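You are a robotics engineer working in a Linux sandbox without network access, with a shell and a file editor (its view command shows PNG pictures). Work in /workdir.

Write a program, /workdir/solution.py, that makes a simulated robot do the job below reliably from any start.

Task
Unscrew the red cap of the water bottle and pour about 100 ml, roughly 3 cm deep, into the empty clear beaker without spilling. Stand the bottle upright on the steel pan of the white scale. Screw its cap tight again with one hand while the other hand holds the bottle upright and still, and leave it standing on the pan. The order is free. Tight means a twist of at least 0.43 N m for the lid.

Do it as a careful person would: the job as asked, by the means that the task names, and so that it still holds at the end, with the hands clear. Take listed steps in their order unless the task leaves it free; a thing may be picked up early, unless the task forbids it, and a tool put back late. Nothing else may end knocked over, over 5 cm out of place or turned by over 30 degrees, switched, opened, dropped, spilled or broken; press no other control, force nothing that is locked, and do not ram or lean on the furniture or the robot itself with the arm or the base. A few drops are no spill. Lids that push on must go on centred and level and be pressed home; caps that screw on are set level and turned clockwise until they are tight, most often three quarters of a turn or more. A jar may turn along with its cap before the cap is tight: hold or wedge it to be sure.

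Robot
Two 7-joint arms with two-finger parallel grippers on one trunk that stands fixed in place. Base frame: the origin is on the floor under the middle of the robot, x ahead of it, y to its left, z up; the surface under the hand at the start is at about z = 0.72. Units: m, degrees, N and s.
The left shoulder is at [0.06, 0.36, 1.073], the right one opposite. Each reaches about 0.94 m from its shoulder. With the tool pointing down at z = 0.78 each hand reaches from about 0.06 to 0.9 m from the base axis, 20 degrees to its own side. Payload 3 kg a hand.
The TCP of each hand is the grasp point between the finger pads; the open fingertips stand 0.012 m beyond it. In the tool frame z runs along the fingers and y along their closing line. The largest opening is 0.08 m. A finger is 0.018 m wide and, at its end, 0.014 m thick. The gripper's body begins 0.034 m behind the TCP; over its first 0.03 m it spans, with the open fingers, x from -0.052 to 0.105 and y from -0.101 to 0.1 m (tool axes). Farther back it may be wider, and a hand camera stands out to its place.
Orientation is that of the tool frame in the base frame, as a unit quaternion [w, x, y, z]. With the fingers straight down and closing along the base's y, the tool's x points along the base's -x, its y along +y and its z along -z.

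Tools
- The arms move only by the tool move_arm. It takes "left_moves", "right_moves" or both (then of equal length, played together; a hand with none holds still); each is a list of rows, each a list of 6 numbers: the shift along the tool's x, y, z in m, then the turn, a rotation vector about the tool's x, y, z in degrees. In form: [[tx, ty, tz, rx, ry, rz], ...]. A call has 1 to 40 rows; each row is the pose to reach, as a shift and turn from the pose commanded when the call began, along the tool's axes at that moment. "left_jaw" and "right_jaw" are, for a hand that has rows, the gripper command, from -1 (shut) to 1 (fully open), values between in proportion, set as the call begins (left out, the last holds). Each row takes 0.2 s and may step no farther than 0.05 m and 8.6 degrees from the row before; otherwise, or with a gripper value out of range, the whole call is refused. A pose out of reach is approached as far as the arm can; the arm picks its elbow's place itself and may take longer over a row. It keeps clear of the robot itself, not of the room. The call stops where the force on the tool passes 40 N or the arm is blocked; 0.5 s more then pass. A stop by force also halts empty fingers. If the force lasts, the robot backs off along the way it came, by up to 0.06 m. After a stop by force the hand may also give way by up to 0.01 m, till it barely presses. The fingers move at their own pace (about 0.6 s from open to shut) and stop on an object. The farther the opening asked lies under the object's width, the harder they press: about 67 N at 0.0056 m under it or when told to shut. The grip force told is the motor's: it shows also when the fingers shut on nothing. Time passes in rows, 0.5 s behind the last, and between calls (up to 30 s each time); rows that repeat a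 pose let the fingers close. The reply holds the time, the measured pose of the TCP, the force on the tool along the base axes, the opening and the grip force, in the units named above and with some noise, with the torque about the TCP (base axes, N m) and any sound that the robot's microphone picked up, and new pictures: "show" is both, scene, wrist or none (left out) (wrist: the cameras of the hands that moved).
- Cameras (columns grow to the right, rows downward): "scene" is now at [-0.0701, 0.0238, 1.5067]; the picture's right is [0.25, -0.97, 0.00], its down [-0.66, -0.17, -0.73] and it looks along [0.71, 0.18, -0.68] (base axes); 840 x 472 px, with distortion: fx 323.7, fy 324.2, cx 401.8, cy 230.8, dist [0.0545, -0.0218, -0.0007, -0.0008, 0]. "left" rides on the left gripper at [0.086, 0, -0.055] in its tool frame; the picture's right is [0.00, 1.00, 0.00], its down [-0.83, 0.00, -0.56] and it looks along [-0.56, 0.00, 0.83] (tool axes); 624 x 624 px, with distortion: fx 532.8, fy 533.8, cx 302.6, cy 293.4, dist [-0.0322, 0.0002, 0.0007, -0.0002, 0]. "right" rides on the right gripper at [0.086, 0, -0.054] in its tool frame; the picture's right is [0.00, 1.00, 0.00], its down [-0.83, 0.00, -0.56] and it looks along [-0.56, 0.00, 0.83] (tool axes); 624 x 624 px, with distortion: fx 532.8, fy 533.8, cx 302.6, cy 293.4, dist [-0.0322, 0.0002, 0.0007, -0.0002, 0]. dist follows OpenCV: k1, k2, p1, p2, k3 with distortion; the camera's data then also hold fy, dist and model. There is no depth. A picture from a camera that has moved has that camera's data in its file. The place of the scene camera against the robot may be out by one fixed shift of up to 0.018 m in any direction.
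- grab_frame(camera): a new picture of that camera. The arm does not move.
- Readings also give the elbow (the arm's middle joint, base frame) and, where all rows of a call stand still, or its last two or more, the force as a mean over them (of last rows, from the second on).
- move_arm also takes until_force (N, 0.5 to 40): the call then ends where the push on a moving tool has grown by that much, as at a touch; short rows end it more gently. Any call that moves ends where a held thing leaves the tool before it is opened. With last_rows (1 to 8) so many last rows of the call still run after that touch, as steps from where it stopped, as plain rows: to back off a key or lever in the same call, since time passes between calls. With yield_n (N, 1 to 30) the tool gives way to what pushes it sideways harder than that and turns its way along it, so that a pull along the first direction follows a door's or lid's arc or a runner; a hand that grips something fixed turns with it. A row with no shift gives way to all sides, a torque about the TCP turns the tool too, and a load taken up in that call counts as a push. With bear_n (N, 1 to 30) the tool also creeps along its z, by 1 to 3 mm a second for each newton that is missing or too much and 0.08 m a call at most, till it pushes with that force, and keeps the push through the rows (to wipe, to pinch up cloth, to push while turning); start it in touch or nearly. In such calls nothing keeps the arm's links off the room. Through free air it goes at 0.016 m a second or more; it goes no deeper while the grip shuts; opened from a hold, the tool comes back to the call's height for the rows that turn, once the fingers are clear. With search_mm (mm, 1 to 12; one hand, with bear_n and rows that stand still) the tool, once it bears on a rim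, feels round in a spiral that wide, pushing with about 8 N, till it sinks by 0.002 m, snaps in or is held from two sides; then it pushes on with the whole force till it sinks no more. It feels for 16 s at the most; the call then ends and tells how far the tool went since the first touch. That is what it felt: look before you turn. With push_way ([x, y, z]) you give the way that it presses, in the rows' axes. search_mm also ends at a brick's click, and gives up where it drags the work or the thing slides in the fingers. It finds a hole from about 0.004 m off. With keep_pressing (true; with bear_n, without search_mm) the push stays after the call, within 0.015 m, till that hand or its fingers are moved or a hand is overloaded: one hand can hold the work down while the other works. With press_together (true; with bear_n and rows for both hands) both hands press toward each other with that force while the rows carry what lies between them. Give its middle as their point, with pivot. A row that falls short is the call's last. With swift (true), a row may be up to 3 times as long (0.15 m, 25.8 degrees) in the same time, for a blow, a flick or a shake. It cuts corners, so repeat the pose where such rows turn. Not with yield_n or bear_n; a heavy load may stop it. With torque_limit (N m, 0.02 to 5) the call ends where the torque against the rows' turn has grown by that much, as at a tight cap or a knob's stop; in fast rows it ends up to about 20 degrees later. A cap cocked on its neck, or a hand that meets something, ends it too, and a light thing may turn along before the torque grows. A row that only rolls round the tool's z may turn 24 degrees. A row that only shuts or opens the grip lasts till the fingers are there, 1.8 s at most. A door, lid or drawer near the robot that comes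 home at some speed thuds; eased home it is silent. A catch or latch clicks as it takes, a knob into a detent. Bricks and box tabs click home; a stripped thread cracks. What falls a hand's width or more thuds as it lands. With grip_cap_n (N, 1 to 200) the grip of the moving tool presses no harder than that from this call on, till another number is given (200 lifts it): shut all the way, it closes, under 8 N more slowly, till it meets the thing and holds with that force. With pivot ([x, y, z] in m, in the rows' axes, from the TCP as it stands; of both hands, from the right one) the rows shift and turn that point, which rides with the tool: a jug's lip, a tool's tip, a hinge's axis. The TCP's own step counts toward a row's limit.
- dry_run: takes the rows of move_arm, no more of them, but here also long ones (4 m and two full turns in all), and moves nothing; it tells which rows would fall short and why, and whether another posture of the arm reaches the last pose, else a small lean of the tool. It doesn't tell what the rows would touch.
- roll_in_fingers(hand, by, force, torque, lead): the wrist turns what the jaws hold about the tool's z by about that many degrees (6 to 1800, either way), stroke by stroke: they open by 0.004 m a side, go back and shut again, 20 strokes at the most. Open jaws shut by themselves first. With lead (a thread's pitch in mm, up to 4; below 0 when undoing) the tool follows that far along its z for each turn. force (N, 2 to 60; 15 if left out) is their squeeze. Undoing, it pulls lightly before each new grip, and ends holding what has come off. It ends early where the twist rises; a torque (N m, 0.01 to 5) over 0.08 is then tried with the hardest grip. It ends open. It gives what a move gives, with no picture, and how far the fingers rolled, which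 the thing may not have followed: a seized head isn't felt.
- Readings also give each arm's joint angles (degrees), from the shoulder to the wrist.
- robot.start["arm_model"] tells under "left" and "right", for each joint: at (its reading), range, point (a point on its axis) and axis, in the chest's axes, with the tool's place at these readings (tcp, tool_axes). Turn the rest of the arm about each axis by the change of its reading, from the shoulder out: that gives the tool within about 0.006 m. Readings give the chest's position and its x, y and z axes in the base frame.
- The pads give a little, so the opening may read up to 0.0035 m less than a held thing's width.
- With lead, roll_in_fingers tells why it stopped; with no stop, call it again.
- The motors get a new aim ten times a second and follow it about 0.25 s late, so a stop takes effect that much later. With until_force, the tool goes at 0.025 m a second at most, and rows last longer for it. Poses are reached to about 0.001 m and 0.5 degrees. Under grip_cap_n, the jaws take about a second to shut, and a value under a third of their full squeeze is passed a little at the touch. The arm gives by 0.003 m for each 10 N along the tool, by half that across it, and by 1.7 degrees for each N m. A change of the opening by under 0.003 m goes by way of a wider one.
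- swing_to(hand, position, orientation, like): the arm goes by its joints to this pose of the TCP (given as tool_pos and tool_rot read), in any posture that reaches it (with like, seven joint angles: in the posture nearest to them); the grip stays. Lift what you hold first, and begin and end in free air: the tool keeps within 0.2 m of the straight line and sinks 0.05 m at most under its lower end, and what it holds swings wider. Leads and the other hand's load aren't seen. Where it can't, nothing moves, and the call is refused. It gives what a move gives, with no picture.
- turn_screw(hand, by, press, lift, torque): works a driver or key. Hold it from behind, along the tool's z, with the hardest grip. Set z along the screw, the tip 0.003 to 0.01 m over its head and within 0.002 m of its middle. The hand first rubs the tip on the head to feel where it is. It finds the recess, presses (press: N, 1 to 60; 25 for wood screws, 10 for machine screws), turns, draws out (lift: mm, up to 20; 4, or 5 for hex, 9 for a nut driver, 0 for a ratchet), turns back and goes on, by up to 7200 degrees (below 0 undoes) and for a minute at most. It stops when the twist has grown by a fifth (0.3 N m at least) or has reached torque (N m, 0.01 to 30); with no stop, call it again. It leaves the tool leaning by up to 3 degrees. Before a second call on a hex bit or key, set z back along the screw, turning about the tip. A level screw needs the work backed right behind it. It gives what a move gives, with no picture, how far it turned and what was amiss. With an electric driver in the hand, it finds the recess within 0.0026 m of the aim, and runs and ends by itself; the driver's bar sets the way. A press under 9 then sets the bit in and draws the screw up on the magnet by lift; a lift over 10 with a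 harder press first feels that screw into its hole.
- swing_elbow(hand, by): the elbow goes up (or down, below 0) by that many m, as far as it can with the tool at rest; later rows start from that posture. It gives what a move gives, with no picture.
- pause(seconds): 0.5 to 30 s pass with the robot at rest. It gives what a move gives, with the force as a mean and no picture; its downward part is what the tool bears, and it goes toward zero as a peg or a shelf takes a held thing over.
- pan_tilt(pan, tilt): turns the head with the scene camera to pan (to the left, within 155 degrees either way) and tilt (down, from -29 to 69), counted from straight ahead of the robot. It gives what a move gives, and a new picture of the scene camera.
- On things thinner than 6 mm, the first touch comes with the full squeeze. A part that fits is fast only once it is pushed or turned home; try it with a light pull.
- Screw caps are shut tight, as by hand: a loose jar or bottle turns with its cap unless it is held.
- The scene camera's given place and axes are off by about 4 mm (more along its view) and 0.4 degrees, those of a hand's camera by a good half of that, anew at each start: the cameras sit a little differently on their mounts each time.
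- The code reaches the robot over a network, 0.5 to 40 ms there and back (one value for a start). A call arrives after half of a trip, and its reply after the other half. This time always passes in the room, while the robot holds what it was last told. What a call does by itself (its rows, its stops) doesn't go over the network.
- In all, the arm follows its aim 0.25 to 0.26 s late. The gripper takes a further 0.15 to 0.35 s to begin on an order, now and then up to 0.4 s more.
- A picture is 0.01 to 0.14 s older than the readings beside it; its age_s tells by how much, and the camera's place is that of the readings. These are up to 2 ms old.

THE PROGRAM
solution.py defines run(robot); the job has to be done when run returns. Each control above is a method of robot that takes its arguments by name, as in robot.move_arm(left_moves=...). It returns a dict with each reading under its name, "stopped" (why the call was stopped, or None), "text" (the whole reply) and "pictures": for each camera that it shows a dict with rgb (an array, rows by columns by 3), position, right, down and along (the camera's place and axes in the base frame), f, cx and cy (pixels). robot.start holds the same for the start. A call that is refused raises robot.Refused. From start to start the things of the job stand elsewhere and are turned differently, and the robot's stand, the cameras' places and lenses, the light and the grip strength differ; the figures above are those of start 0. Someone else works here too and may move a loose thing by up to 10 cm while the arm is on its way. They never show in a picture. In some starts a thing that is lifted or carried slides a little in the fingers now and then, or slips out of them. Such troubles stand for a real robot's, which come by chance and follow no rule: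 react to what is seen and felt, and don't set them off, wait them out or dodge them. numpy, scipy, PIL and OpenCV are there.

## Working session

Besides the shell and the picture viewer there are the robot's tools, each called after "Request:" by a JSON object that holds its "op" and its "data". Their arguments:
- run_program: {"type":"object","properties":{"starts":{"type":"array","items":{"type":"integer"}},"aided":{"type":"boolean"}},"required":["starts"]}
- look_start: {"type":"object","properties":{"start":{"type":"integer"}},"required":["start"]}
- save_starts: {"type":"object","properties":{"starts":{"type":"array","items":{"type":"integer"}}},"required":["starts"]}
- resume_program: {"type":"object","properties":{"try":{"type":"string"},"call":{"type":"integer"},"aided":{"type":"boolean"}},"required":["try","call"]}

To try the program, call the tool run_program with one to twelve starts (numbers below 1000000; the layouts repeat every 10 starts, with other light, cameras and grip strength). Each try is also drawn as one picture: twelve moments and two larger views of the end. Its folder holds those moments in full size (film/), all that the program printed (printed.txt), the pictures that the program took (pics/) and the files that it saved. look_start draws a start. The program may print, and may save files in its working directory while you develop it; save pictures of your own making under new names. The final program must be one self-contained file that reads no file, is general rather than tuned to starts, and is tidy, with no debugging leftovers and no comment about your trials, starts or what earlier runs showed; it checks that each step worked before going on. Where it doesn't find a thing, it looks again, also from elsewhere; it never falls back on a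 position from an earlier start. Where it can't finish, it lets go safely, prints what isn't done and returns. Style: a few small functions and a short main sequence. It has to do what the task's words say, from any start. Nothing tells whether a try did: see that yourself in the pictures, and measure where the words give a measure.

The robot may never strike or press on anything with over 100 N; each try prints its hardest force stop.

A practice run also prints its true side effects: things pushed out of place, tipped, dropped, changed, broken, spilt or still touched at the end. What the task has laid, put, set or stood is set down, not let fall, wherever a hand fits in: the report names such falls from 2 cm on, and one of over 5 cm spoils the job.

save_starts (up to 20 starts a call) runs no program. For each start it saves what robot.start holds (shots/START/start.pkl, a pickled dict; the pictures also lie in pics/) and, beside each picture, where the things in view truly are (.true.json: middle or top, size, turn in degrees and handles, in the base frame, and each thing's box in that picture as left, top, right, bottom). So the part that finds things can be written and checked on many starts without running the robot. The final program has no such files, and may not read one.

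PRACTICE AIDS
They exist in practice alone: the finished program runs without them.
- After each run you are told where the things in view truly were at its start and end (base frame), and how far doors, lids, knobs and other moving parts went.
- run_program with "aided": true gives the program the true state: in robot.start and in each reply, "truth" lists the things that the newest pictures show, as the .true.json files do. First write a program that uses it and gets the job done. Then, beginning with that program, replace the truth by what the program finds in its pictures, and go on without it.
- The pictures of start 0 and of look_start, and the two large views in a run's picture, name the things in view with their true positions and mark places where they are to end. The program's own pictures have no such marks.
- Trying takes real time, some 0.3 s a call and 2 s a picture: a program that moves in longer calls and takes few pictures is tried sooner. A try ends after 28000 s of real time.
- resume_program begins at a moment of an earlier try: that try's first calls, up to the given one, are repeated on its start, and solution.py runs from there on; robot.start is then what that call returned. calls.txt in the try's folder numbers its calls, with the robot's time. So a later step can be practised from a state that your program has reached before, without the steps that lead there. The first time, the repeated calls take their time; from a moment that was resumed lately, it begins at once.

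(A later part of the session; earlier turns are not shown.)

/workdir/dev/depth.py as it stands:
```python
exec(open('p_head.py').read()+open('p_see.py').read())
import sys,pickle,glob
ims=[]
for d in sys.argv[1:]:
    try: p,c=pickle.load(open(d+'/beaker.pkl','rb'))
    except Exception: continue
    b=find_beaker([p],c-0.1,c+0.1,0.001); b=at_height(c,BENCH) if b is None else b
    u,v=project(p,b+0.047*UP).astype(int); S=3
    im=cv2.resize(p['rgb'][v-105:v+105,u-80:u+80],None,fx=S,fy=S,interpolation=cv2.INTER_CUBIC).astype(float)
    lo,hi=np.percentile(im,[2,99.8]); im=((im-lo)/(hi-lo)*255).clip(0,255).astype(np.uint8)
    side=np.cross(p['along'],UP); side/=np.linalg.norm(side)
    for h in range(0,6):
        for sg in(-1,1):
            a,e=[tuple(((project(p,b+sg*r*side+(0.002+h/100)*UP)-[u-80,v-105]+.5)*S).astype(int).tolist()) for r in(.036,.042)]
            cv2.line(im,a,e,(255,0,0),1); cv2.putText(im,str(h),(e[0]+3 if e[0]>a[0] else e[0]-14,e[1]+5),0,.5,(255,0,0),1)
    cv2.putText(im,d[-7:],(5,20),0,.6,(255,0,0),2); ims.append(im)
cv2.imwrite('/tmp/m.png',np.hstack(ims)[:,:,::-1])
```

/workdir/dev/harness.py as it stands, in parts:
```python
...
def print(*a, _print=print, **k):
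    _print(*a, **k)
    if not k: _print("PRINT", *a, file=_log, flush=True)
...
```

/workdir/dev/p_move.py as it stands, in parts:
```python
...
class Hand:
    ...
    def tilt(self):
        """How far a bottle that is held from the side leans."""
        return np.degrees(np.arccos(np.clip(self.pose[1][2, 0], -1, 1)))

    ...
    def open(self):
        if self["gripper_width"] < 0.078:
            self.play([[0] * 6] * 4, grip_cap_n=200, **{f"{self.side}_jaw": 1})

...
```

Request:
{"op": "run_program", "data": {"starts": [37,40,41,42,43,44,45,46,48,49,55,57], "aided": true}}

```text
start 37: the program ran to its end; ended at 325 s after 107 calls; force stops 0; side effects: none; picture: runs/027_start37/film.png
truly, at the start (base frame, m): deionised water bottle middle [0.549, 0.3, 0.841], turned 138.0 degrees; lab beaker middle [0.544, -0.001, 0.767], turned -172.0 degrees; top of the scale pan top [0.686, -0.294, 0.76], turned -175.0 degrees; lid middle [0.549, 0.3, 0.955], turned 138.0 degrees; scale tare button middle [0.624, -0.189, 0.759], slid to -0.0 (shut 0.0, open 0.004)
truly, at the end (base frame, m): deionised water bottle middle [0.686, -0.294, 0.881], turned 72.0 degrees; lab beaker middle [0.544, -0.001, 0.767], turned -172.0 degrees; top of the scale pan top [0.686, -0.294, 0.76], turned -175.0 degrees; scale tare button middle [0.624, -0.189, 0.759], slid to -0.0 (shut 0.0, open 0.004); lid middle [0.686, -0.294, 0.995], turned -24.0 degrees
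truly, parts that move: scale tare button slides from 0 (shut) to 4 (open) mm: -0 at the start, -0 to -0 on the way, -0 at the end; scale pan slides from 0 (shut) to 4 (open) mm: 0.2 at the start, 0.2 to 0.5 on the way, 0.5 at the end
Done, with 109 ml poured by weight.

start 40: the program ran to its end; ended at 308 s after 109 calls; force stops 0; side effects: none; picture: runs/027_start40/film.png
truly, at the start (base frame, m): deionised water bottle middle [0.548, 0.213, 0.841], turned 55.0 degrees; lab beaker middle [0.543, 0.015, 0.767], turned 140.0 degrees; top of the scale pan top [0.489, -0.196, 0.76], turned 95.0 degrees; lid middle [0.548, 0.213, 0.955], turned 55.0 degrees; stock bin middle [0.715, 0.455, 0.782], turned -90.0 degrees; relay middle [0.69, 0.429, 0.739], turned -92.0 degrees; scale tare button middle [0.594, -0.134, 0.759], slid to -0.0 (shut 0.0, open 0.004)
truly, at the end (base frame, m): deionised water bottle middle [0.484, -0.198, 0.881], turned 14.0 degrees; lab beaker middle [0.543, 0.015, 0.767], turned 140.0 degrees; top of the scale pan top [0.489, -0.196, 0.76], turned 95.0 degrees; lid middle [0.484, -0.198, 0.995], turned -80.0 degrees; scale tare button middle [0.594, -0.134, 0.759], slid to -0.0 (shut 0.0, open 0.004); scale pan middle [0.489, -0.196, 0.757], slid to 0.0005 (shut 0.0, open 0.004); counting scale middle [0.519, -0.193, 0.738], turned 95.0 degrees; circuit board middle [0.747, 0.04, 0.784], turned -90.0 degrees; circuit board middle [0.787, 0.04, 0.784], turned -90.0 degrees
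truly, parts that move: scale tare button slides from 0 (shut) to 4 (open) mm: -0 at the start, -0 to -0 on the way, -0 at the end; scale pan slides from 0 (shut) to 4 (open) mm: 0.2 at the start, 0.2 to 0.5 on the way, 0.5 at the end
Done, with 95 ml poured by weight.

start 41: the program ran to its end; ended at 289 s after 96 calls; force stops 0; side effects: none; picture: runs/027_start41/film.png
truly, at the start (base frame, m): deionised water bottle middle [0.452, 0.107, 0.841], turned 133.0 degrees; lab beaker middle [0.628, 0.016, 0.767], turned -100.0 degrees; top of the scale pan top [0.54, -0.258, 0.76], turned -175.0 degrees; lid middle [0.452, 0.107, 0.955], turned 133.0 degrees; scale pan middle [0.54, -0.258, 0.757], slid to 0.0002 (shut 0.0, open 0.004); scale tare button middle [0.478, -0.153, 0.759], slid to -0.0 (shut 0.0, open 0.004); counting scale middle [0.537, -0.228, 0.738], turned -175.0 degrees; stock bin middle [0.665, 0.405, 0.782], turned -90.0 degrees; relay middle [0.64, 0.379, 0.739], turned -92.0 degrees; relay middle [0.72, 0.377, 0.739], turned -76.0 degrees; relay middle [0.635, 0.433, 0.739], turned -100.0 degrees; circuit board middle [0.843, -0.01, 0.784], turned -90.0 degrees; relay middle [0.715, 0.431, 0.739], turned -84.0 degrees
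truly, at the end (base frame, m): deionised water bottle middle [0.539, -0.258, 0.881], turned 96.0 degrees; lab beaker middle [0.628, 0.016, 0.767], turned -100.0 degrees; scale tare button middle [0.478, -0.153, 0.759], slid to -0.0 (shut 0.0, open 0.004); lid middle [0.539, -0.258, 0.995], turned 7.0 degrees; relay middle [0.64, 0.379, 0.739], turned -92.0 degrees; stock bin middle [0.665, 0.405, 0.782], turned -90.0 degrees; counting scale middle [0.537, -0.228, 0.738], turned -175.0 degrees; relay middle [0.635, 0.433, 0.739], turned -100.0 degrees; scale pan middle [0.54, -0.258, 0.757], slid to 0.0005 (shut 0.0, open 0.004); circuit board middle [0.843, -0.01, 0.784], turned -90.0 degrees; relay middle [0.715, 0.431, 0.739], turned -84.0 degrees
truly, parts that move: scale pan slides from 0 (shut) to 4 (open) mm: 0.2 at the start, 0.2 to 0.5 on the way, 0.5 at the end; scale tare button slides from 0 (shut) to 4 (open) mm: -0 at the start, -0 to -0 on the way, -0 at the end; loader magazine door turns from 0 (shut) to 90 (open) degrees: 0 at the start, 0 to 0 on the way, 0 at the end
Done, with 106 ml poured by weight.

start 42: the program ran to its end; ended at 315 s after 109 calls; force stops 0; side effects: none; picture: runs/027_start42/film.png
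truly, at the start (base frame, m): deionised water bottle middle [0.572, 0.374, 0.841], turned -101.0 degrees; lab beaker middle [0.788, 0.154, 0.767], turned -15.0 degrees; top of the scale pan top [0.693, -0.005, 0.76], turned -79.0 degrees; lid middle [0.572, 0.374, 0.955], turned -101.0 degrees
truly, at the end (base frame, m): deionised water bottle middle [0.694, -0.007, 0.881], turned -148.0 degrees; lab beaker middle [0.788, 0.154, 0.767], turned -15.0 degrees; top of the scale pan top [0.693, -0.005, 0.76], turned -79.0 degrees; lid middle [0.694, -0.007, 0.995], turned 124.0 degrees; scale pan middle [0.693, -0.005, 0.757], slid to 0.0005 (shut 0.0, open 0.004); counting scale middle [0.664, -0.011, 0.738], turned -79.0 degrees; circuit board middle [0.885, 0.176, 0.784], turned -90.0 degrees; scale tare button middle [0.595, -0.077, 0.759], slid to -0.0 (shut 0.0, open 0.004); circuit board middle [0.925, 0.176, 0.784], turned -90.0 degrees; stock bin middle [0.765, 0.505, 0.782], turned -90.0 degrees; board rack middle [0.93, 0.176, 0.745], turned -90.0 degrees; relay middle [0.735, 0.533, 0.739], turned -100.0 degrees; circuit board middle [0.965, 0.176, 0.784], turned -90.0 degrees
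truly, parts that move: scale pan slides from 0 (shut) to 4 (open) mm: 0.2 at the start, 0.2 to 0.5 on the way, 0.5 at the end; scale tare button slides from 0 (shut) to 4 (open) mm: -0 at the start, -0 to -0 on the way, -0 at the end
Done, with 97 ml poured by weight.

start 43: the program ran to its end; ended at 317 s after 113 calls; force stops 0; side effects: none; picture: runs/027_start43/film.png
truly, at the start (base frame, m): deionised water bottle middle [0.519, 0.338, 0.841], turned 43.0 degrees; lab beaker middle [0.555, 0.148, 0.767], turned 173.0 degrees; top of the scale pan top [0.701, -0.061, 0.76], turned 111.0 degrees; lid middle [0.519, 0.338, 0.955], turned 43.0 degrees; scale pan middle [0.701, -0.061, 0.757], slid to 0.0002 (shut 0.0, open 0.004); counting scale middle [0.729, -0.05, 0.738], turned 111.0 degrees; scale tare button middle [0.785, 0.027, 0.759], slid to -0.0 (shut 0.0, open 0.004)
truly, at the end (base frame, m): deionised water bottle middle [0.701, -0.059, 0.881], turned -2.0 degrees; lab beaker middle [0.555, 0.148, 0.767], turned 173.0 degrees; top of the scale pan top [0.701, -0.061, 0.76], turned 111.0 degrees; lid middle [0.701, -0.059, 0.995], turned -86.0 degrees
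truly, parts that move: scale pan slides from 0 (shut) to 4 (open) mm: 0.2 at the start, 0.2 to 0.5 on the way, 0.5 at the end; scale tare button slides from 0 (shut) to 4 (open) mm: -0 at the start, -0 to -0 on the way, -0 at the end
Done, with 103 ml poured by weight.

start 44: the program ran to its end; ended at 304 s after 98 calls; force stops 0; side effects: none; picture: runs/027_start44/film.png
truly, at the start (base frame, m): deionised water bottle middle [0.484, 0.151, 0.841], turned -57.0 degrees; lab beaker middle [0.447, -0.051, 0.767], turned 105.0 degrees; top of the scale pan top [0.602, -0.196, 0.76], turned 86.0 degrees; lid middle [0.484, 0.151, 0.955], turned -57.0 degrees; scale pan middle [0.602, -0.196, 0.757], slid to 0.0002 (shut 0.0, open 0.004); scale tare button middle [0.715, -0.152, 0.759], slid to -0.0 (shut 0.0, open 0.004); counting scale middle [0.632, -0.198, 0.738], turned 86.0 degrees; relay middle [0.661, -0.398, 0.738], turned -90.0 degrees; relay pocket tray middle [0.625, -0.46, 0.726], turned -90.0 degrees; relay middle [0.661, -0.522, 0.738], turned -90.0 degrees
truly, at the end (base frame, m): deionised water bottle middle [0.602, -0.197, 0.881], turned -89.0 degrees; lab beaker middle [0.447, -0.051, 0.767], turned 105.0 degrees; top of the scale pan top [0.602, -0.196, 0.76], turned 86.0 degrees; lid middle [0.602, -0.197, 0.995], turned -174.0 degrees; scale pan middle [0.602, -0.196, 0.757], slid to 0.0005 (shut 0.0, open 0.004)
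truly, parts that move: scale pan slides from 0 (shut) to 4 (open) mm: 0.2 at the start, 0.2 to 0.5 on the way, 0.5 at the end; scale tare button slides from 0 (shut) to 4 (open) mm: -0 at the start, -0 to -0 on the way, -0 at the end
Done, with 93 ml poured by weight.

start 45: the program ran to its end; ended at 286 s after 98 calls; force stops 0; side effects: none; picture: runs/027_start45/film.png
truly, at the start (base frame, m): deionised water bottle middle [0.484, -0.032, 0.841], turned -39.0 degrees; lab beaker middle [0.664, 0.086, 0.767], turned -103.0 degrees; top of the scale pan top [0.601, -0.223, 0.76], turned 4.0 degrees; lid middle [0.484, -0.032, 0.955], turned -39.0 degrees; scale pan middle [0.601, -0.223, 0.757], slid to 0.0002 (shut 0.0, open 0.004); counting scale middle [0.603, -0.253, 0.738], turned 4.0 degrees; scale tare button middle [0.661, -0.329, 0.759], slid to -0.0 (shut 0.0, open 0.004)
truly, at the end (base frame, m): deionised water bottle middle [0.6, -0.225, 0.881], turned -58.0 degrees; lab beaker middle [0.664, 0.086, 0.767], turned -103.0 degrees; top of the scale pan top [0.601, -0.223, 0.76], turned 4.0 degrees; stock bin middle [0.715, 0.405, 0.782], turned -90.0 degrees; relay middle [0.685, 0.433, 0.739], turned -100.0 degrees; lid middle [0.6, -0.225, 0.995], turned -151.0 degrees; scale pan middle [0.601, -0.223, 0.757], slid to 0.0005 (shut 0.0, open 0.004); circuit board middle [0.835, -0.05, 0.784], turned -90.0 degrees
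truly, parts that move: scale pan slides from 0 (shut) to 4 (open) mm: 0.2 at the start, 0.2 to 0.5 on the way, 0.5 at the end; scale tare button slides from 0 (shut) to 4 (open) mm: -0 at the start, -0 to -0 on the way, -0 at the end
Done, with 112 ml poured by weight.

start 46: the program ran to its end; ended at 303 s after 104 calls; force stops 0; side effects: none; picture: runs/027_start46/film.png
truly, at the start (base frame, m): deionised water bottle middle [0.393, 0.248, 0.841], turned 61.0 degrees; lab beaker middle [0.585, -0.036, 0.767], turned -169.0 degrees; top of the scale pan top [0.547, -0.27, 0.76], turned -90.0 degrees; lid middle [0.393, 0.248, 0.955], turned 61.0 degrees; circuit board middle [0.671, -0.06, 0.784], turned -90.0 degrees; scale pan middle [0.547, -0.27, 0.757], slid to 0.0002 (shut 0.0, open 0.004); circuit board middle [0.711, -0.06, 0.784], turned -90.0 degrees; relay middle [0.69, 0.329, 0.739], turned -92.0 degrees; relay middle [0.685, 0.383, 0.739], turned -100.0 degrees; stock bin middle [0.715, 0.355, 0.782], turned -90.0 degrees; circuit board middle [0.751, -0.06, 0.784], turned -90.0 degrees
truly, at the end (base frame, m): deionised water bottle middle [0.544, -0.273, 0.881], turned -5.0 degrees; lab beaker middle [0.585, -0.036, 0.767], turned -169.0 degrees; top of the scale pan top [0.547, -0.27, 0.76], turned -90.0 degrees; circuit board middle [0.671, -0.06, 0.784], turned -90.0 degrees; lid middle [0.544, -0.273, 0.995], turned -102.0 degrees; circuit board middle [0.711, -0.06, 0.784], turned -90.0 degrees; board rack middle [0.716, -0.06, 0.745], turned -90.0 degrees; circuit board middle [0.751, -0.06, 0.784], turned -90.0 degrees; counting scale middle [0.517, -0.27, 0.738], turned -90.0 degrees; scale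 pan middle [0.547, -0.27, 0.757], slid to 0.0005 (shut 0.0, open 0.004); scale tare button middle [0.437, -0.322, 0.759], slid to -0.0 (shut 0.0, open 0.004); relay pocket tray middle [0.511, -0.53, 0.726], turned -90.0 degrees; stock bin middle [0.715, 0.355, 0.782], turned -90.0 degrees; relay middle [0.685, 0.383, 0.739], turned -100.0 degrees; relay middle [0.547, -0.468, 0.738], turned -90.0 degrees; relay middle [0.547, -0.592, 0.738], turned -90.0 degrees
truly, parts that move: scale pan slides from 0 (shut) to 4 (open) mm: 0.2 at the start, 0.2 to 0.5 on the way, 0.5 at the end; scale tare button slides from 0 (shut) to 4 (open) mm: -0 at the start, -0 to -0 on the way, -0 at the end
Done, with 94 ml poured by weight.

start 48: the program ran to its end; ended at 306 s after 102 calls; force stops 0; side effects: none; picture: runs/027_start48/film.png
truly, at the start (base frame, m): deionised water bottle middle [0.572, 0.213, 0.841], turned 67.0 degrees; lab beaker middle [0.839, 0.059, 0.767], turned -147.0 degrees; top of the scale pan top [0.784, -0.19, 0.76], turned -108.0 degrees; lid middle [0.572, 0.213, 0.955], turned 66.0 degrees; relay middle [0.74, 0.429, 0.739], turned -92.0 degrees; stock bin middle [0.765, 0.455, 0.782], turned -90.0 degrees; scale tare button middle [0.664, -0.205, 0.759], slid to -0.0 (shut 0.0, open 0.004); relay middle [0.735, 0.483, 0.739], turned -100.0 degrees; relay middle [0.82, 0.427, 0.739], turned -76.0 degrees
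truly, at the end (base frame, m): deionised water bottle middle [0.785, -0.187, 0.881], turned 40.0 degrees; lab beaker middle [0.839, 0.059, 0.767], turned -147.0 degrees; top of the scale pan top [0.784, -0.19, 0.76], turned -108.0 degrees; circuit board middle [0.937, 0.04, 0.784], turned -90.0 degrees; relay middle [0.74, 0.429, 0.739], turned -92.0 degrees; lid middle [0.785, -0.187, 0.995], turned -66.0 degrees; circuit board middle [0.977, 0.04, 0.784], turned -90.0 degrees; scale tare button middle [0.664, -0.205, 0.759], slid to -0.0 (shut 0.0, open 0.004); counting scale middle [0.756, -0.181, 0.738], turned -108.0 degrees; stock bin middle [0.765, 0.455, 0.782], turned -90.0 degrees; scale pan middle [0.784, -0.19, 0.757], slid to 0.0005 (shut 0.0, open 0.004); relay middle [0.82, 0.427, 0.739], turned -76.0 degrees; board rack middle [0.982, 0.04, 0.745], turned -90.0 degrees; circuit board middle [1.017, 0.04, 0.784], turned -90.0 degrees; relay middle [0.735, 0.483, 0.739], turned -100.0 degrees; relay middle [0.815, 0.481, 0.739], turned -84.0 degrees
truly, parts that move: scale tare button slides from 0 (shut) to 4 (open) mm: -0 at the start, -0 to -0 on the way, -0 at the end; scale pan slides from 0 (shut) to 4 (open) mm: 0.2 at the start, 0.2 to 0.5 on the way, 0.5 at the end
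Done, with 92 ml poured by weight.

start 49: the program ran to its end; ended at 328 s after 116 calls; force stops 0; side effects: none; picture: runs/027_start49/film.png
truly, at the start (base frame, m): deionised water bottle middle [0.715, 0.212, 0.841], turned -115.0 degrees; lab beaker middle [0.413, 0.118, 0.767], turned -10.0 degrees; top of the scale pan top [0.527, -0.192, 0.76], turned -68.0 degrees; lid middle [0.715, 0.212, 0.955], turned -115.0 degrees; circuit board middle [0.643, 0.04, 0.784], turned -90.0 degrees; circuit board middle [0.683, 0.04, 0.784], turned -90.0 degrees; scale pan middle [0.527, -0.192, 0.757], slid to 0.0002 (shut 0.0, open 0.004); circuit board middle [0.723, 0.04, 0.784], turned -90.0 degrees; counting scale middle [0.499, -0.203, 0.738], turned -68.0 degrees; board rack middle [0.688, 0.04, 0.745], turned -90.0 degrees; relay middle [0.73, -0.168, 0.737], turned -90.0 degrees; scale tare button middle [0.445, -0.282, 0.759], slid to -0.0 (shut 0.0, open 0.004); circuit board middle [0.728, -0.22, 0.73], turned -90.0 degrees
truly, at the end (base frame, m): deionised water bottle middle [0.526, -0.194, 0.881], turned -167.0 degrees; lab beaker middle [0.413, 0.118, 0.767], turned -10.0 degrees; top of the scale pan top [0.527, -0.192, 0.76], turned -68.0 degrees; lid middle [0.526, -0.194, 0.995], turned 92.0 degrees; relay middle [0.519, -0.492, 0.738], turned -90.0 degrees; relay pocket tray middle [0.483, -0.43, 0.726], turned -90.0 degrees; relay middle [0.498, -0.737, 0.769], turned -90.0 degrees; relay middle [0.519, -0.368, 0.738], turned -90.0 degrees; scale tare button middle [0.445, -0.282, 0.759], slid to -0.0 (shut 0.0, open 0.004)
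truly, parts that move: scale pan slides from 0 (shut) to 4 (open) mm: 0.2 at the start, 0.2 to 0.5 on the way, 0.5 at the end; scale tare button slides from 0 (shut) to 4 (open) mm: -0 at the start, -0 to -0 on the way, -0 at the end
Done, with 102 ml poured by weight.

start 55: the program ran to its end; ended at 287 s after 99 calls; force stops 0; side effects: none; picture: runs/027_start55/film.png
truly, at the start (base frame, m): deionised water bottle middle [0.484, -0.032, 0.841], turned -39.0 degrees; lab beaker middle [0.664, 0.086, 0.767], turned -102.0 degrees; top of the scale pan top [0.601, -0.223, 0.76], turned 4.0 degrees; lid middle [0.484, -0.032, 0.955], turned -39.0 degrees; scale pan middle [0.601, -0.223, 0.757], slid to 0.0002 (shut 0.0, open 0.004); scale tare button middle [0.661, -0.329, 0.759], slid to -0.0 (shut 0.0, open 0.004); counting scale middle [0.603, -0.253, 0.738], turned 4.0 degrees
truly, at the end (base frame, m): deionised water bottle middle [0.602, -0.221, 0.881], turned -59.0 degrees; lab beaker middle [0.664, 0.086, 0.767], turned -103.0 degrees; top of the scale pan top [0.601, -0.223, 0.76], turned 4.0 degrees; stock bin middle [0.715, 0.405, 0.782], turned -90.0 degrees; relay middle [0.685, 0.433, 0.739], turned -100.0 degrees; lid middle [0.602, -0.221, 0.995], turned -150.0 degrees; circuit board middle [0.835, -0.05, 0.784], turned -90.0 degrees; scale pan middle [0.601, -0.223, 0.757], slid to 0.0005 (shut 0.0, open 0.004)
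truly, parts that move: scale pan slides from 0 (shut) to 4 (open) mm: 0.2 at the start, 0.2 to 0.5 on the way, 0.5 at the end; scale tare button slides from 0 (shut) to 4 (open) mm: -0 at the start, -0 to -0 on the way, -0 at the end
Done, with 101 ml poured by weight.

start 57: the program ran to its end; ended at 347 s after 115 calls; force stops 0; side effects: none; picture: runs/027_start57/film.png
truly, at the start (base frame, m): deionised water bottle middle [0.549, 0.3, 0.841], turned 138.0 degrees; lab beaker middle [0.544, -0.001, 0.767], turned -172.0 degrees; top of the scale pan top [0.686, -0.294, 0.76], turned -175.0 degrees; lid middle [0.549, 0.3, 0.955], turned 138.0 degrees; scale tare button middle [0.624, -0.189, 0.759], slid to -0.0 (shut 0.0, open 0.004); circuit board middle [0.835, -0.04, 0.784], turned -90.0 degrees; scale pan middle [0.686, -0.294, 0.757], slid to 0.0002 (shut 0.0, open 0.004); counting scale middle [0.683, -0.264, 0.738], turned -175.0 degrees
truly, at the end (base frame, m): deionised water bottle middle [0.68, -0.296, 0.881], turned 71.0 degrees; lab beaker middle [0.544, -0.001, 0.767], turned -172.0 degrees; top of the scale pan top [0.686, -0.294, 0.76], turned -175.0 degrees; lid middle [0.68, -0.296, 0.995], turned -23.0 degrees; scale tare button middle [0.624, -0.189, 0.759], slid to -0.0 (shut 0.0, open 0.004)
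truly, parts that move: scale tare button slides from 0 (shut) to 4 (open) mm: -0 at the start, -0 to -0 on the way, -0 at the end; scale pan slides from 0 (shut) to 4 (open) mm: 0.2 at the start, 0.2 to 0.4 on the way, 0.4 at the end
Done, with 113 ml poured by weight.
```

```bash
cd /workdir/dev; python3 - <<'E'
s=open('depth.py').read()
s=s.replace("cv2.imwrite('/tmp/m.png',np.hstack(ims)[:,:,::-1])","""n=6 if len(ims)>4 else len(ims)
while len(ims)%n: ims.append(ims[0]*0)
m=np.vstack([np.hstack([i[:430] for i in ims[k:k+n]]) for k in range(0,len(ims),n)])
cv2.imwrite('/tmp/m.png',cv2.resize(m[:,:,::-1],None,fx=min(1,1700/m.shape[1]),fy=min(1,1700/m.shape[1]),interpolation=cv2.INTER_AREA))""")
open('depth.py','w').write(s)
E
python3 depth.py ../runs/027_*; cat > summ.py <<'E'
import sys,re,numpy as np
for d in sys.argv[1:]:
    L=open(d+'/log.txt').read()
    lips=[np.array(x.split(),float) for x in re.findall(r'<< find_lip \[(.*?)\]',L)]
    w=re.findall(r'pause seconds=(4|5|10|12) .*?F\[.*?,.*?,(.*?)\].*?tilt([\d.]+)',L)
    full=float(w[0][1]) if w else 0
    rolled=re.findall(r'fingers rolled: (\S+)',L)
    seat=re.findall(r'until_force=4 r\[.*?,.*?,(.*?)\]',L)
    downs=re.findall(r'>> set_down (\w)\w+\n.*? [lr]\[.*?,.*?,(.*?)\]',L)
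    print(d[-7:],'lip',(lips[0][[0,2]]*1000).round(),(lips[-1][[0,2]]*1000).round(),'full',full,[f"{float(t):.1f}:{102*(float(f)-full):.0f}" for s,f,t in w[1:]],'roll',rolled,'seat',seat,'search' if 'search_mm' in L else '',downs,'None:',L.count('None\n')-L.count('pan [')  ,'heard',re.findall(r'heard: (\w+)',L), re.findall('PRINT While.*',L))
E
python3 summ.py ../runs/027_* | sed "s/'//g"; grep -c "^Done" /tmp/rnd1.txt; grep -c "^case" /tmp/rnd1.txt
```

```text
start37 lip [134.   2.] [134.   1.] full -3.16 [89.0:21, 91.3:71, 92.3:109] roll [-370.0, 257.0] seat [0.9725] search [(l, 0.954), (l, 0.8309), (r, 0.9934)] None: 4 heard [] []
start40 lip [130.   9.] [130.   9.] full -3.23 [89.6:58, 91.0:95] roll [-370.0, 262.0] seat [0.958]  [(l, 0.954), (l, 0.8305), (r, 0.993)] None: 1 heard [] []
start41 lip [132.   3.] [132.   3.] full -3.23 [89.1:30, 91.2:75, 91.8:106] roll [-370.0, 261.0] seat [0.9566]  [(l, 0.8307), (r, 0.9935)] None: 1 heard [] []
start42 lip [113.   6.] [113.   6.] full -3.17 [89.4:51, 91.1:97] roll [-360.0, 246.0] seat [0.9729] search [(l, 0.9536), (l, 0.8465), (r, 0.994)] None: 3 heard [] []
start43 lip [134.   5.] [134.   5.] full -3.22 [89.6:36, 91.8:103] roll [-360.0, 261.0] seat [0.9581]  [(l, 0.9545), (l, 0.8304), (r, 0.9936)] None: 1 heard [] []
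start44 lip [132.   5.] [132.   5.] full -3.2 [88.9:-3, 91.4:83, 91.8:93] roll [-360.0, 261.0] seat [0.9568]  [(l, 0.8308), (r, 0.9939)] None: 1 heard [] []
start45 lip [129.   8.] [129.   8.] full -3.25 [89.1:33, 91.1:68, 92.1:112] roll [-340.0, 261.0] seat [0.9728] search [(l, 0.831), (r, 0.9941)] None: 2 heard [] []
start46 lip [132.   5.] [132.   5.] full -3.27 [89.5:39, 91.4:94] roll [-340.0, 261.0] seat [0.9575]  [(l, 0.9538), (l, 0.8293), (r, 0.9934)] None: 3 heard [] []
start48 lip [99.  3.] [99.  3.] full -3.27 [89.2:41, 91.3:92] roll [-360.0, 247.0] seat [0.9581]  [(l, 0.9538), (l, 0.8657), (r, 0.9933)] None: 3 heard [] []
start49 lip [133.   5.] [132.   4.] full -3.26 [89.2:19, 91.7:102] roll [-360.0, 261.0] seat [0.9726] search [(l, 0.9542), (l, 0.8292), (r, 0.9935)] None: 1 heard [] []
start55 lip [132.   5.] [132.   5.] full -3.17 [89.3:36, 91.4:87, 91.8:101] roll [-340.0, 261.0] seat [0.9567]  [(l, 0.8305), (r, 0.9946)] None: 3 heard [] []
start57 lip [118.   6.] [117.   7.] full -3.18 [89.4:12, 92.0:82, 92.6:113] roll [-370.0, 252.0] seat [0.976] search [(l, 0.9545), (l, 0.844), (r, 0.9932)] None: 1 heard [] []
144
150Traceback (most recent call last):
  File "/workdir/dev/depth.py", line 9, in <module>
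    im=cv2.resize(p['rgb'][v-105:v+105,u-80:u+80],None,fx=S,fy=S,interpolation=cv2.INTER_CUBIC).astype(float)
       ~~~~~~~~~~^^^^^^^^^^^^^^^^^^^^^^^^^^^^^^^^^^^^^^^^^^^^^^^^^^^^^^^^^^^^^^^^^^^^^^^^^^^^^^
cv2.error: OpenCV(4.12.0) /io/opencv/modules/imgproc/src/resize.cpp:4208: error: (-215:Assertion failed) !ssize.empty() in function 'resize'
```

View /tmp/m.png

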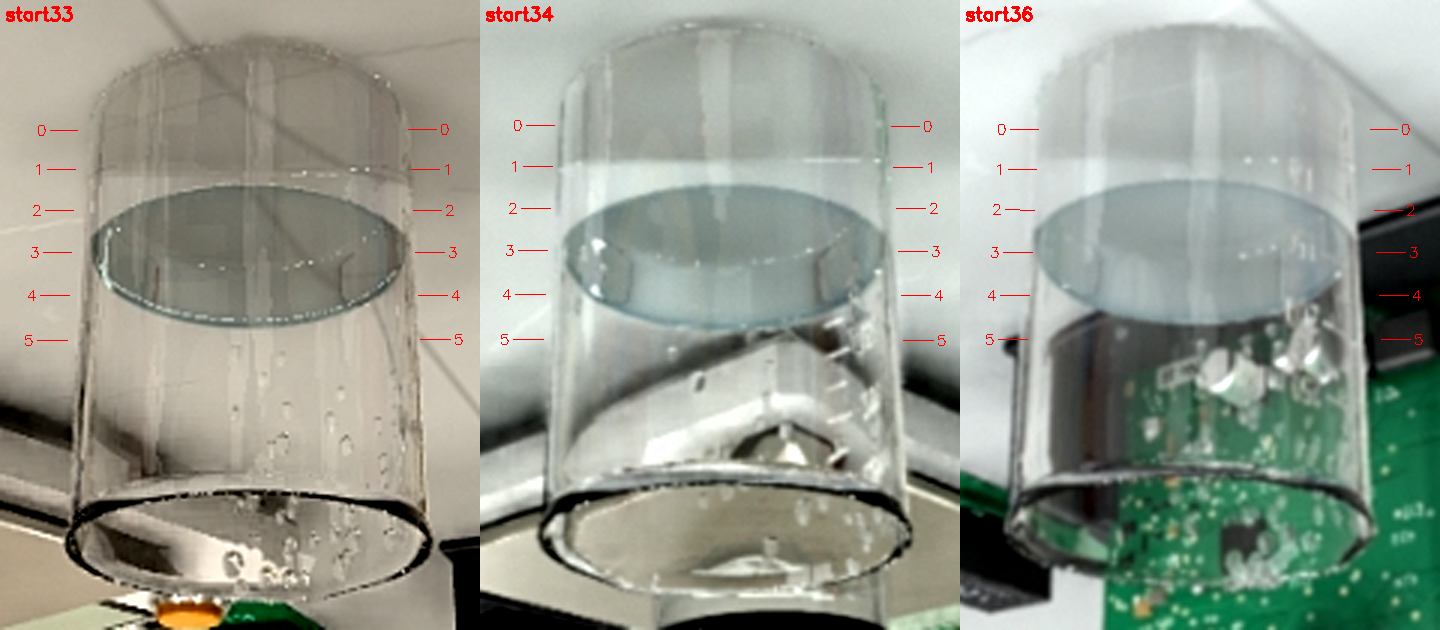

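```bash
cd /workdir/dev; ls; cat mk.sh; cat p_head.py p_see.py
```

```text
depth.py
e1.py
e2.py
e3.py
e4.py
e5.py
e6.py
e7.py
e8.py
harness.py
k1.py
k2.py
kin.py
lg.sh
lib.py
mk.sh
mock.py
mont.py
old
p_head.py
p_job.py
p_move.py
p_plan.py
p_see.py
pic.py
rnd.py
summ.py
t1.py
t10.py
t2.py
t3.py
t4.py
t5.py
t6.py
t7.py
t8.py
t9.py
#!/bin/sh
cd /workdir/dev
if [ "$1" = clean ]; then cat p_head.py p_see.py p_plan.py p_move.py p_job.py > ../solution.py
else cat p_head.py p_see.py p_plan.py p_move.py p_job.py harness.py $1 > ../solution.py; fi
cd /tmp && python3 -c "exec(compile(open('/workdir/solution.py').read(),'s','exec'))" && wc -l /workdir/solution.py
"""Open the water bottle, pour 100 ml into the beaker, close it and stand it on the scale.

The left hand holds the bottle by its body and pours by weight; the right hand works the cap
and watches the pour.
"""
import cv2
import numpy as np
from scipy import ndimage
from scipy.optimize import least_squares
from scipy.spatial.transform import Rotation

UP = np.array([0.0, 0.0, 1.0])
BENCH = 0.72
AREA = np.array([[0.15, -0.6], [1.05, 0.7]])
SHOULDER = {"left": np.array([0.06, 0.36, 1.073]), "right": np.array([0.06, -0.36, 1.073])}
CAMERA, CAMERA_AXIS = np.array([0.086, 0.0, -0.055]), np.array([-0.56, 0.0, 0.83])

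# Sizes in m; heights count from the foot of each thing. Red parts are (radius, height) circles.
BODY_WIDTH, CAP_WIDTH, MOUTH_HEIGHT, MOUTH_RADIUS = 0.068, 0.034, 0.243, 0.013
RING = [(0.0158, 0.2225)]
CAP = [(0.0170, 0.2190), (0.0177, 0.2245), (0.0177, 0.2440), (0.0155, 0.2465)]
RIM_HEIGHT, RIM_RADIUS = 0.094, 0.0345
PAN_HEIGHT, CLUTTER_HEIGHT = 0.040, 0.135
DISPLAY = np.array([-0.031, -0.112, 0.0])

# Grips, and the left hand and the bottle in it as balls (x, y, z, radius) in the tool frame.
GRIP_HEIGHT, GRIP_SHORT, CAP_GRIP_HEIGHT, RUN_UP = 0.110, 0.004, 0.234, 0.075
HAND = np.array([[0, y, z, r] for y, z, r in [
    (-0.045, -0.005, 0.018), (0.045, -0.005, 0.018), (-0.072, -0.065, 0.036), (0.072, -0.065, 0.036),
    (0, -0.07, 0.05), (0, -0.14, 0.055), (0, -0.2, 0.065), (0, -0.26, 0.055)]]
    + [[0.085, 0, -0.06, 0.028]])
BODY = np.array([[x, 0, GRIP_SHORT, r] for x, r in [
    (-0.078, 0.04), (-0.02, 0.038), (0.04, 0.038), (0.11, 0.024)]])
LADEN = np.vstack([HAND, BODY])
HANGING = np.array([[0, 0, 0.202, 0.04], [0, 0, 0.15, 0.038], [0, 0, 0.1, 0.038]])
LIFTS = (0.02, 0.04, 0.075, 0.125, 0.165)
HOVER, HIGH = 0.055, 1.12
INWARD = {"left": -1, "right": 1}
TOP_POSTURE, SIDE_POSTURE = [0, 0, 0, 110, 0, 70, 0], [-25, -15, 25, 150, 100, 85, 45]
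STATIONS = [((0.31, 0.26, 0), (0.31, -0.16, 0)), ((0.66, 0.42, -90), (0.66, -0.28, 90)),
            ((0.45, 0.3, 40), (0.45, -0.25, -35)), ((0.6, 0.2, 0), (0.6, -0.2, 0))]
WATER, ML_PER_NEWTON, ML_PER_DEGREE, TIGHT = 100, 102, 32, 0.65


class Trouble(Exception):
    """A step did not work out."""


# ---------------------------------------------------------------- geometry

def turn(axis, degrees):
    return Rotation.from_rotvec(np.radians(degrees) * np.asarray(axis, float)).as_matrix()


def toward(heading):
    return turn(UP, heading)[:, 0]


def bearing(vector):
    return np.degrees(np.arctan2(vector[..., 1], vector[..., 0]))


def apart(a, b):
    """Distance on the level."""
    return np.linalg.norm((a - b)[..., :2], axis=-1)


def at_height(point, z):
    return np.array([point[0], point[1], z])


def from_above(heading):
    """Fingers down, the camera looking toward the heading."""
    return turn(UP, heading) @ np.diag([-1.0, 1.0, -1.0])


def from_the_side(heading):
    """Fingers level and toward the heading, the camera on top."""
    return np.column_stack([UP, toward(heading - 90), toward(heading)])


def between(start, end, step=0.03, degrees=7.0):
    """Evenly spaced poses after start, up to end."""
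    shift = end[0] - start[0]
    spin = Rotation.from_matrix(start[1].T @ end[1]).as_rotvec()
    count = 1 + int(max(np.linalg.norm(shift) / step, np.degrees(np.linalg.norm(spin)) / degrees))
    shares = np.arange(1, count + 1)[:, None] / count
    return list(zip(start[0] + shares * shift,
                    start[1] @ Rotation.from_rotvec(shares * spin).as_matrix()))


def circles(profile):
    """Points on the (radius, height) circles of a round thing that stands at the origin."""
    angle = np.radians(np.arange(0, 360, 6))
    return np.vstack([np.column_stack([r * np.cos(angle), r * np.sin(angle), h + 0 * angle])
                      for r, h in profile])


# ---------------------------------------------------------------- seeing

def project(picture, points):
    """Pixels of points in the base frame; far outside the picture for those out of view."""
    local = (points - picture["position"]) @ np.column_stack(
        [picture["right"], picture["down"], picture["along"]])
    x, y = np.moveaxis(local[..., :2] / np.maximum(local[..., 2:], 1e-3), -1, 0)
    k1, k2, p1, p2, k3 = picture["dist"]
    r2 = np.minimum(x * x + y * y, 2.5)
    gain = 1 + r2 * (k1 + r2 * (k2 + r2 * k3))
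    u = x * gain + 2 * p1 * x * y + p2 * (r2 + 2 * x * x)
    v = y * gain + 2 * p2 * x * y + p1 * (r2 + 2 * y * y)
    return np.stack([picture["f"] * u + picture["cx"], picture["fy"] * v + picture["cy"]], -1)


def unproject(picture, pixel, z):
    """The point at height z that a pixel shows."""
    ray = (picture["along"] + picture["right"] * (pixel[0] - picture["cx"]) / picture["f"]
           + picture["down"] * (pixel[1] - picture["cy"]) / picture["fy"])
    return picture["position"] + ray * (z - picture["position"][2]) / min(ray[2], -0.05)


def level_grid(low, high, step, z):
    x, y = np.meshgrid(np.arange(low[0], high[0], step), np.arange(low[1], high[1], step),
                       indexing="ij")
    return np.stack([x, y, np.full_like(x, z)], -1)


def colours_at(picture, points):
    """The picture's colours on a 2-d array of points, and which of the points it covers."""
    u, v = np.moveaxis(project(picture, points).astype(np.float32), -1, 0)
    rows, columns = picture["rgb"].shape[:2]
    colours = cv2.remap(picture["rgb"].astype(np.float32) + 4, u.clip(0, columns - 1),
                        v.clip(0, rows - 1), cv2.INTER_LINEAR, borderMode=cv2.BORDER_REPLICATE)
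    return colours, (u > 1) & (u < columns - 2) & (v > 1) & (v < rows - 2)


def blobs(mask, least):
    """Convex outlines of the patches of a mask."""
    outlines = cv2.findContours(mask.astype(np.uint8), cv2.RETR_EXTERNAL, cv2.CHAIN_APPROX_NONE)[0]
    hulls = [cv2.convexHull(outline) for outline in outlines]
    return [hull[:, 0].astype(float) for hull in hulls if cv2.contourArea(hull) >= least]


def red_mask(picture):
    red, green, blue = np.moveaxis(cv2.GaussianBlur(picture["rgb"], (3, 3), 0).astype(float), -1, 0)
    return (red > 1.55 * np.maximum(green, blue) + 8) & (green < blue + 0.2 * red)


def find_caps(picture, floor=BENCH):
    """Feet of the closed, upright bottles that the red patches of a picture could belong to."""
    ways, feet = circles([(1, 0)])[::2, :2].T, []
    for outline in blobs(red_mask(picture), 40):
        guess = at_height(unproject(picture, outline.mean(0), floor + CAP_GRIP_HEIGHT), floor)
        cap, extent = guess + circles(CAP), (outline @ ways).max(0) + 0.5
        fit = least_squares(lambda mm: (project(picture, cap + [*mm / 1000, 0]) @ ways).max(0) - extent,
                            [0.0, 0.0], loss="soft_l1")
        distance = np.linalg.norm(cap[0] - picture["position"])
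        if np.sqrt(np.mean(fit.fun ** 2)) * distance / picture["f"] < 0.002 + 0.0003 / distance:
            feet.append(guess + [*fit.x / 1000, 0])
    return feet


def find_ring(picture, ring, ways, reach):
    """The shift along two ways that lays a circle of points on the neck's thin red ring; or None."""
    red, green, blue = np.moveaxis(picture["rgb"].astype(np.float32), -1, 0)
    redness = ((red - np.maximum(green, blue)) / (red + 30)).clip(0, 0.5)
    size = int(0.011 * picture["f"] / np.linalg.norm(ring[0] - picture["position"]))
    thin = cv2.morphologyEx(redness, cv2.MORPH_TOPHAT, np.ones((size, size)))
    thin = cv2.GaussianBlur(thin, (0, 0), size / 16)
    grid = level_grid((-reach, -reach), (reach, reach), min(reach / 35, 0.002), 0)
    shifts = grid[..., :2].reshape(-1, 2) @ ways
    pixels = project(picture, ring + shifts[:, None])
    score = ndimage.map_coordinates(thin, [pixels[..., 1], pixels[..., 0]], order=1).mean(1)
    if score.max() < 0.1:
        return None
    return np.average(shifts, axis=0, weights=(score - 0.85 * score.max()).clip(0))


def dark_lines(picture, grid):
    """How much darker than their surroundings thin lines are on a level grid, from 0 to 1."""
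    colours, covered = colours_at(picture, grid)
    size = 2 * round(0.003 / (grid[1, 0, 0] - grid[0, 0, 0])) + 1
    disc = cv2.getStructuringElement(cv2.MORPH_ELLIPSE, (size, size))
    depth = cv2.morphologyEx(np.log(colours.mean(-1)), cv2.MORPH_BLACKHAT, disc)
    return np.minimum(depth / 0.3, 1) * covered


def find_beaker(pictures, low=AREA[0], high=AREA[1], step=0.0015):
    """The beaker's foot, from the thin dark circle of its rim; or None."""
    grid = level_grid(low, high, step, BENCH + RIM_HEIGHT)
    offsets = np.arange(-round(0.05 / step), round(0.05 / step) + 1) * step
    off_rim = abs(np.hypot(*np.meshgrid(offsets, offsets)) - RIM_RADIUS)
    on, beside = np.exp(-(off_rim / 0.0012) ** 2), 1.0 * ((off_rim > 0.004) & (off_rim < 0.011))
    circle = on / on.sum() - 1.5 * beside / beside.sum()
    scores = [cv2.filter2D(dark_lines(p, grid), -1, circle, borderType=0) for p in pictures]
    total = np.linalg.norm([ndimage.maximum_filter(s, 9).clip(0) for s in scores], axis=0)
    if total.max() < 0.3 + 0.05 * len(pictures):
        return None
    best = ndimage.gaussian_filter(total, 2).argmax()
    return at_height(grid.reshape(-1, 3)[best], BENCH)


def find_scale(pictures):
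    """The middle of the pan and the scale's yaw, from its display and orange button; or None."""
    grid = level_grid(*AREA, 0.001, BENCH + PAN_HEIGHT - 0.007)
    for picture in pictures:
        lines = (dark_lines(picture, grid) > 0.6).astype(np.uint8)
        for outline in cv2.findContours(lines.T, cv2.RETR_LIST, cv2.CHAIN_APPROX_SIMPLE)[0]:
            corners = cv2.boxPoints(cv2.minAreaRect(outline)) / 1000
            short, long = sorted(np.diff(corners[:3], axis=0), key=np.linalg.norm)
            if abs(np.linalg.norm(long) - 0.09) > 0.009 or abs(np.linalg.norm(short) - 0.033) > 0.008:
                continue
            display = grid[0, 0] + [*corners.mean(0), 0]
            for yaw in bearing(long), bearing(-long):
                button = display + 0.082 * toward(yaw) + circles([(0.005, 0.006)])
                red, green, blue = np.median(colours_at(picture, button[None])[0][0], axis=0)
                if red > 1.1 * green > 1.5 * blue:
                    return at_height(display - turn(UP, yaw) @ DISPLAY, BENCH + PAN_HEIGHT), yaw
    return None


def bare_bench(picture, grid):
    """Which places of a level grid show the plain grey bench top."""
    colours, covered = colours_at(picture, grid)
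    colours = np.log(cv2.GaussianBlur(colours, (3, 3), 0))
    light = colours.mean(-1)
    tint = colours - light[..., None]
    smooth = covered & (cv2.morphologyEx(light, cv2.MORPH_GRADIENT, np.ones((3, 3))) < 0.09)
    grey = smooth & (abs(tint).max(-1) < 0.15)
    if not grey.any():
        return grey
    usual_light, usual_tint = np.median(light[grey]), np.median(tint[grey], axis=0)
    return grey & (abs(light - usual_light) < 0.4) & (abs(tint - usual_tint).max(-1) < 0.035)


def front_edge(pictures):
    """The x of the long, straight step in brightness where the bench begins."""
    steps = []
    for picture in pictures:
        y = picture["position"][1]
        grid = level_grid((0.28, y - 0.2), (0.5, y + 0.2), 0.004, BENCH)
        light = np.log(colours_at(picture, grid)[0].mean(-1))
        steps.append(abs(np.median(light[3:] - light[:-3], axis=1)))
    step = np.mean(steps, axis=0)
    return grid[2 + step.argmax(), 0, 0] if step.max() > 0.2 else grid[0, 0, 0]
```

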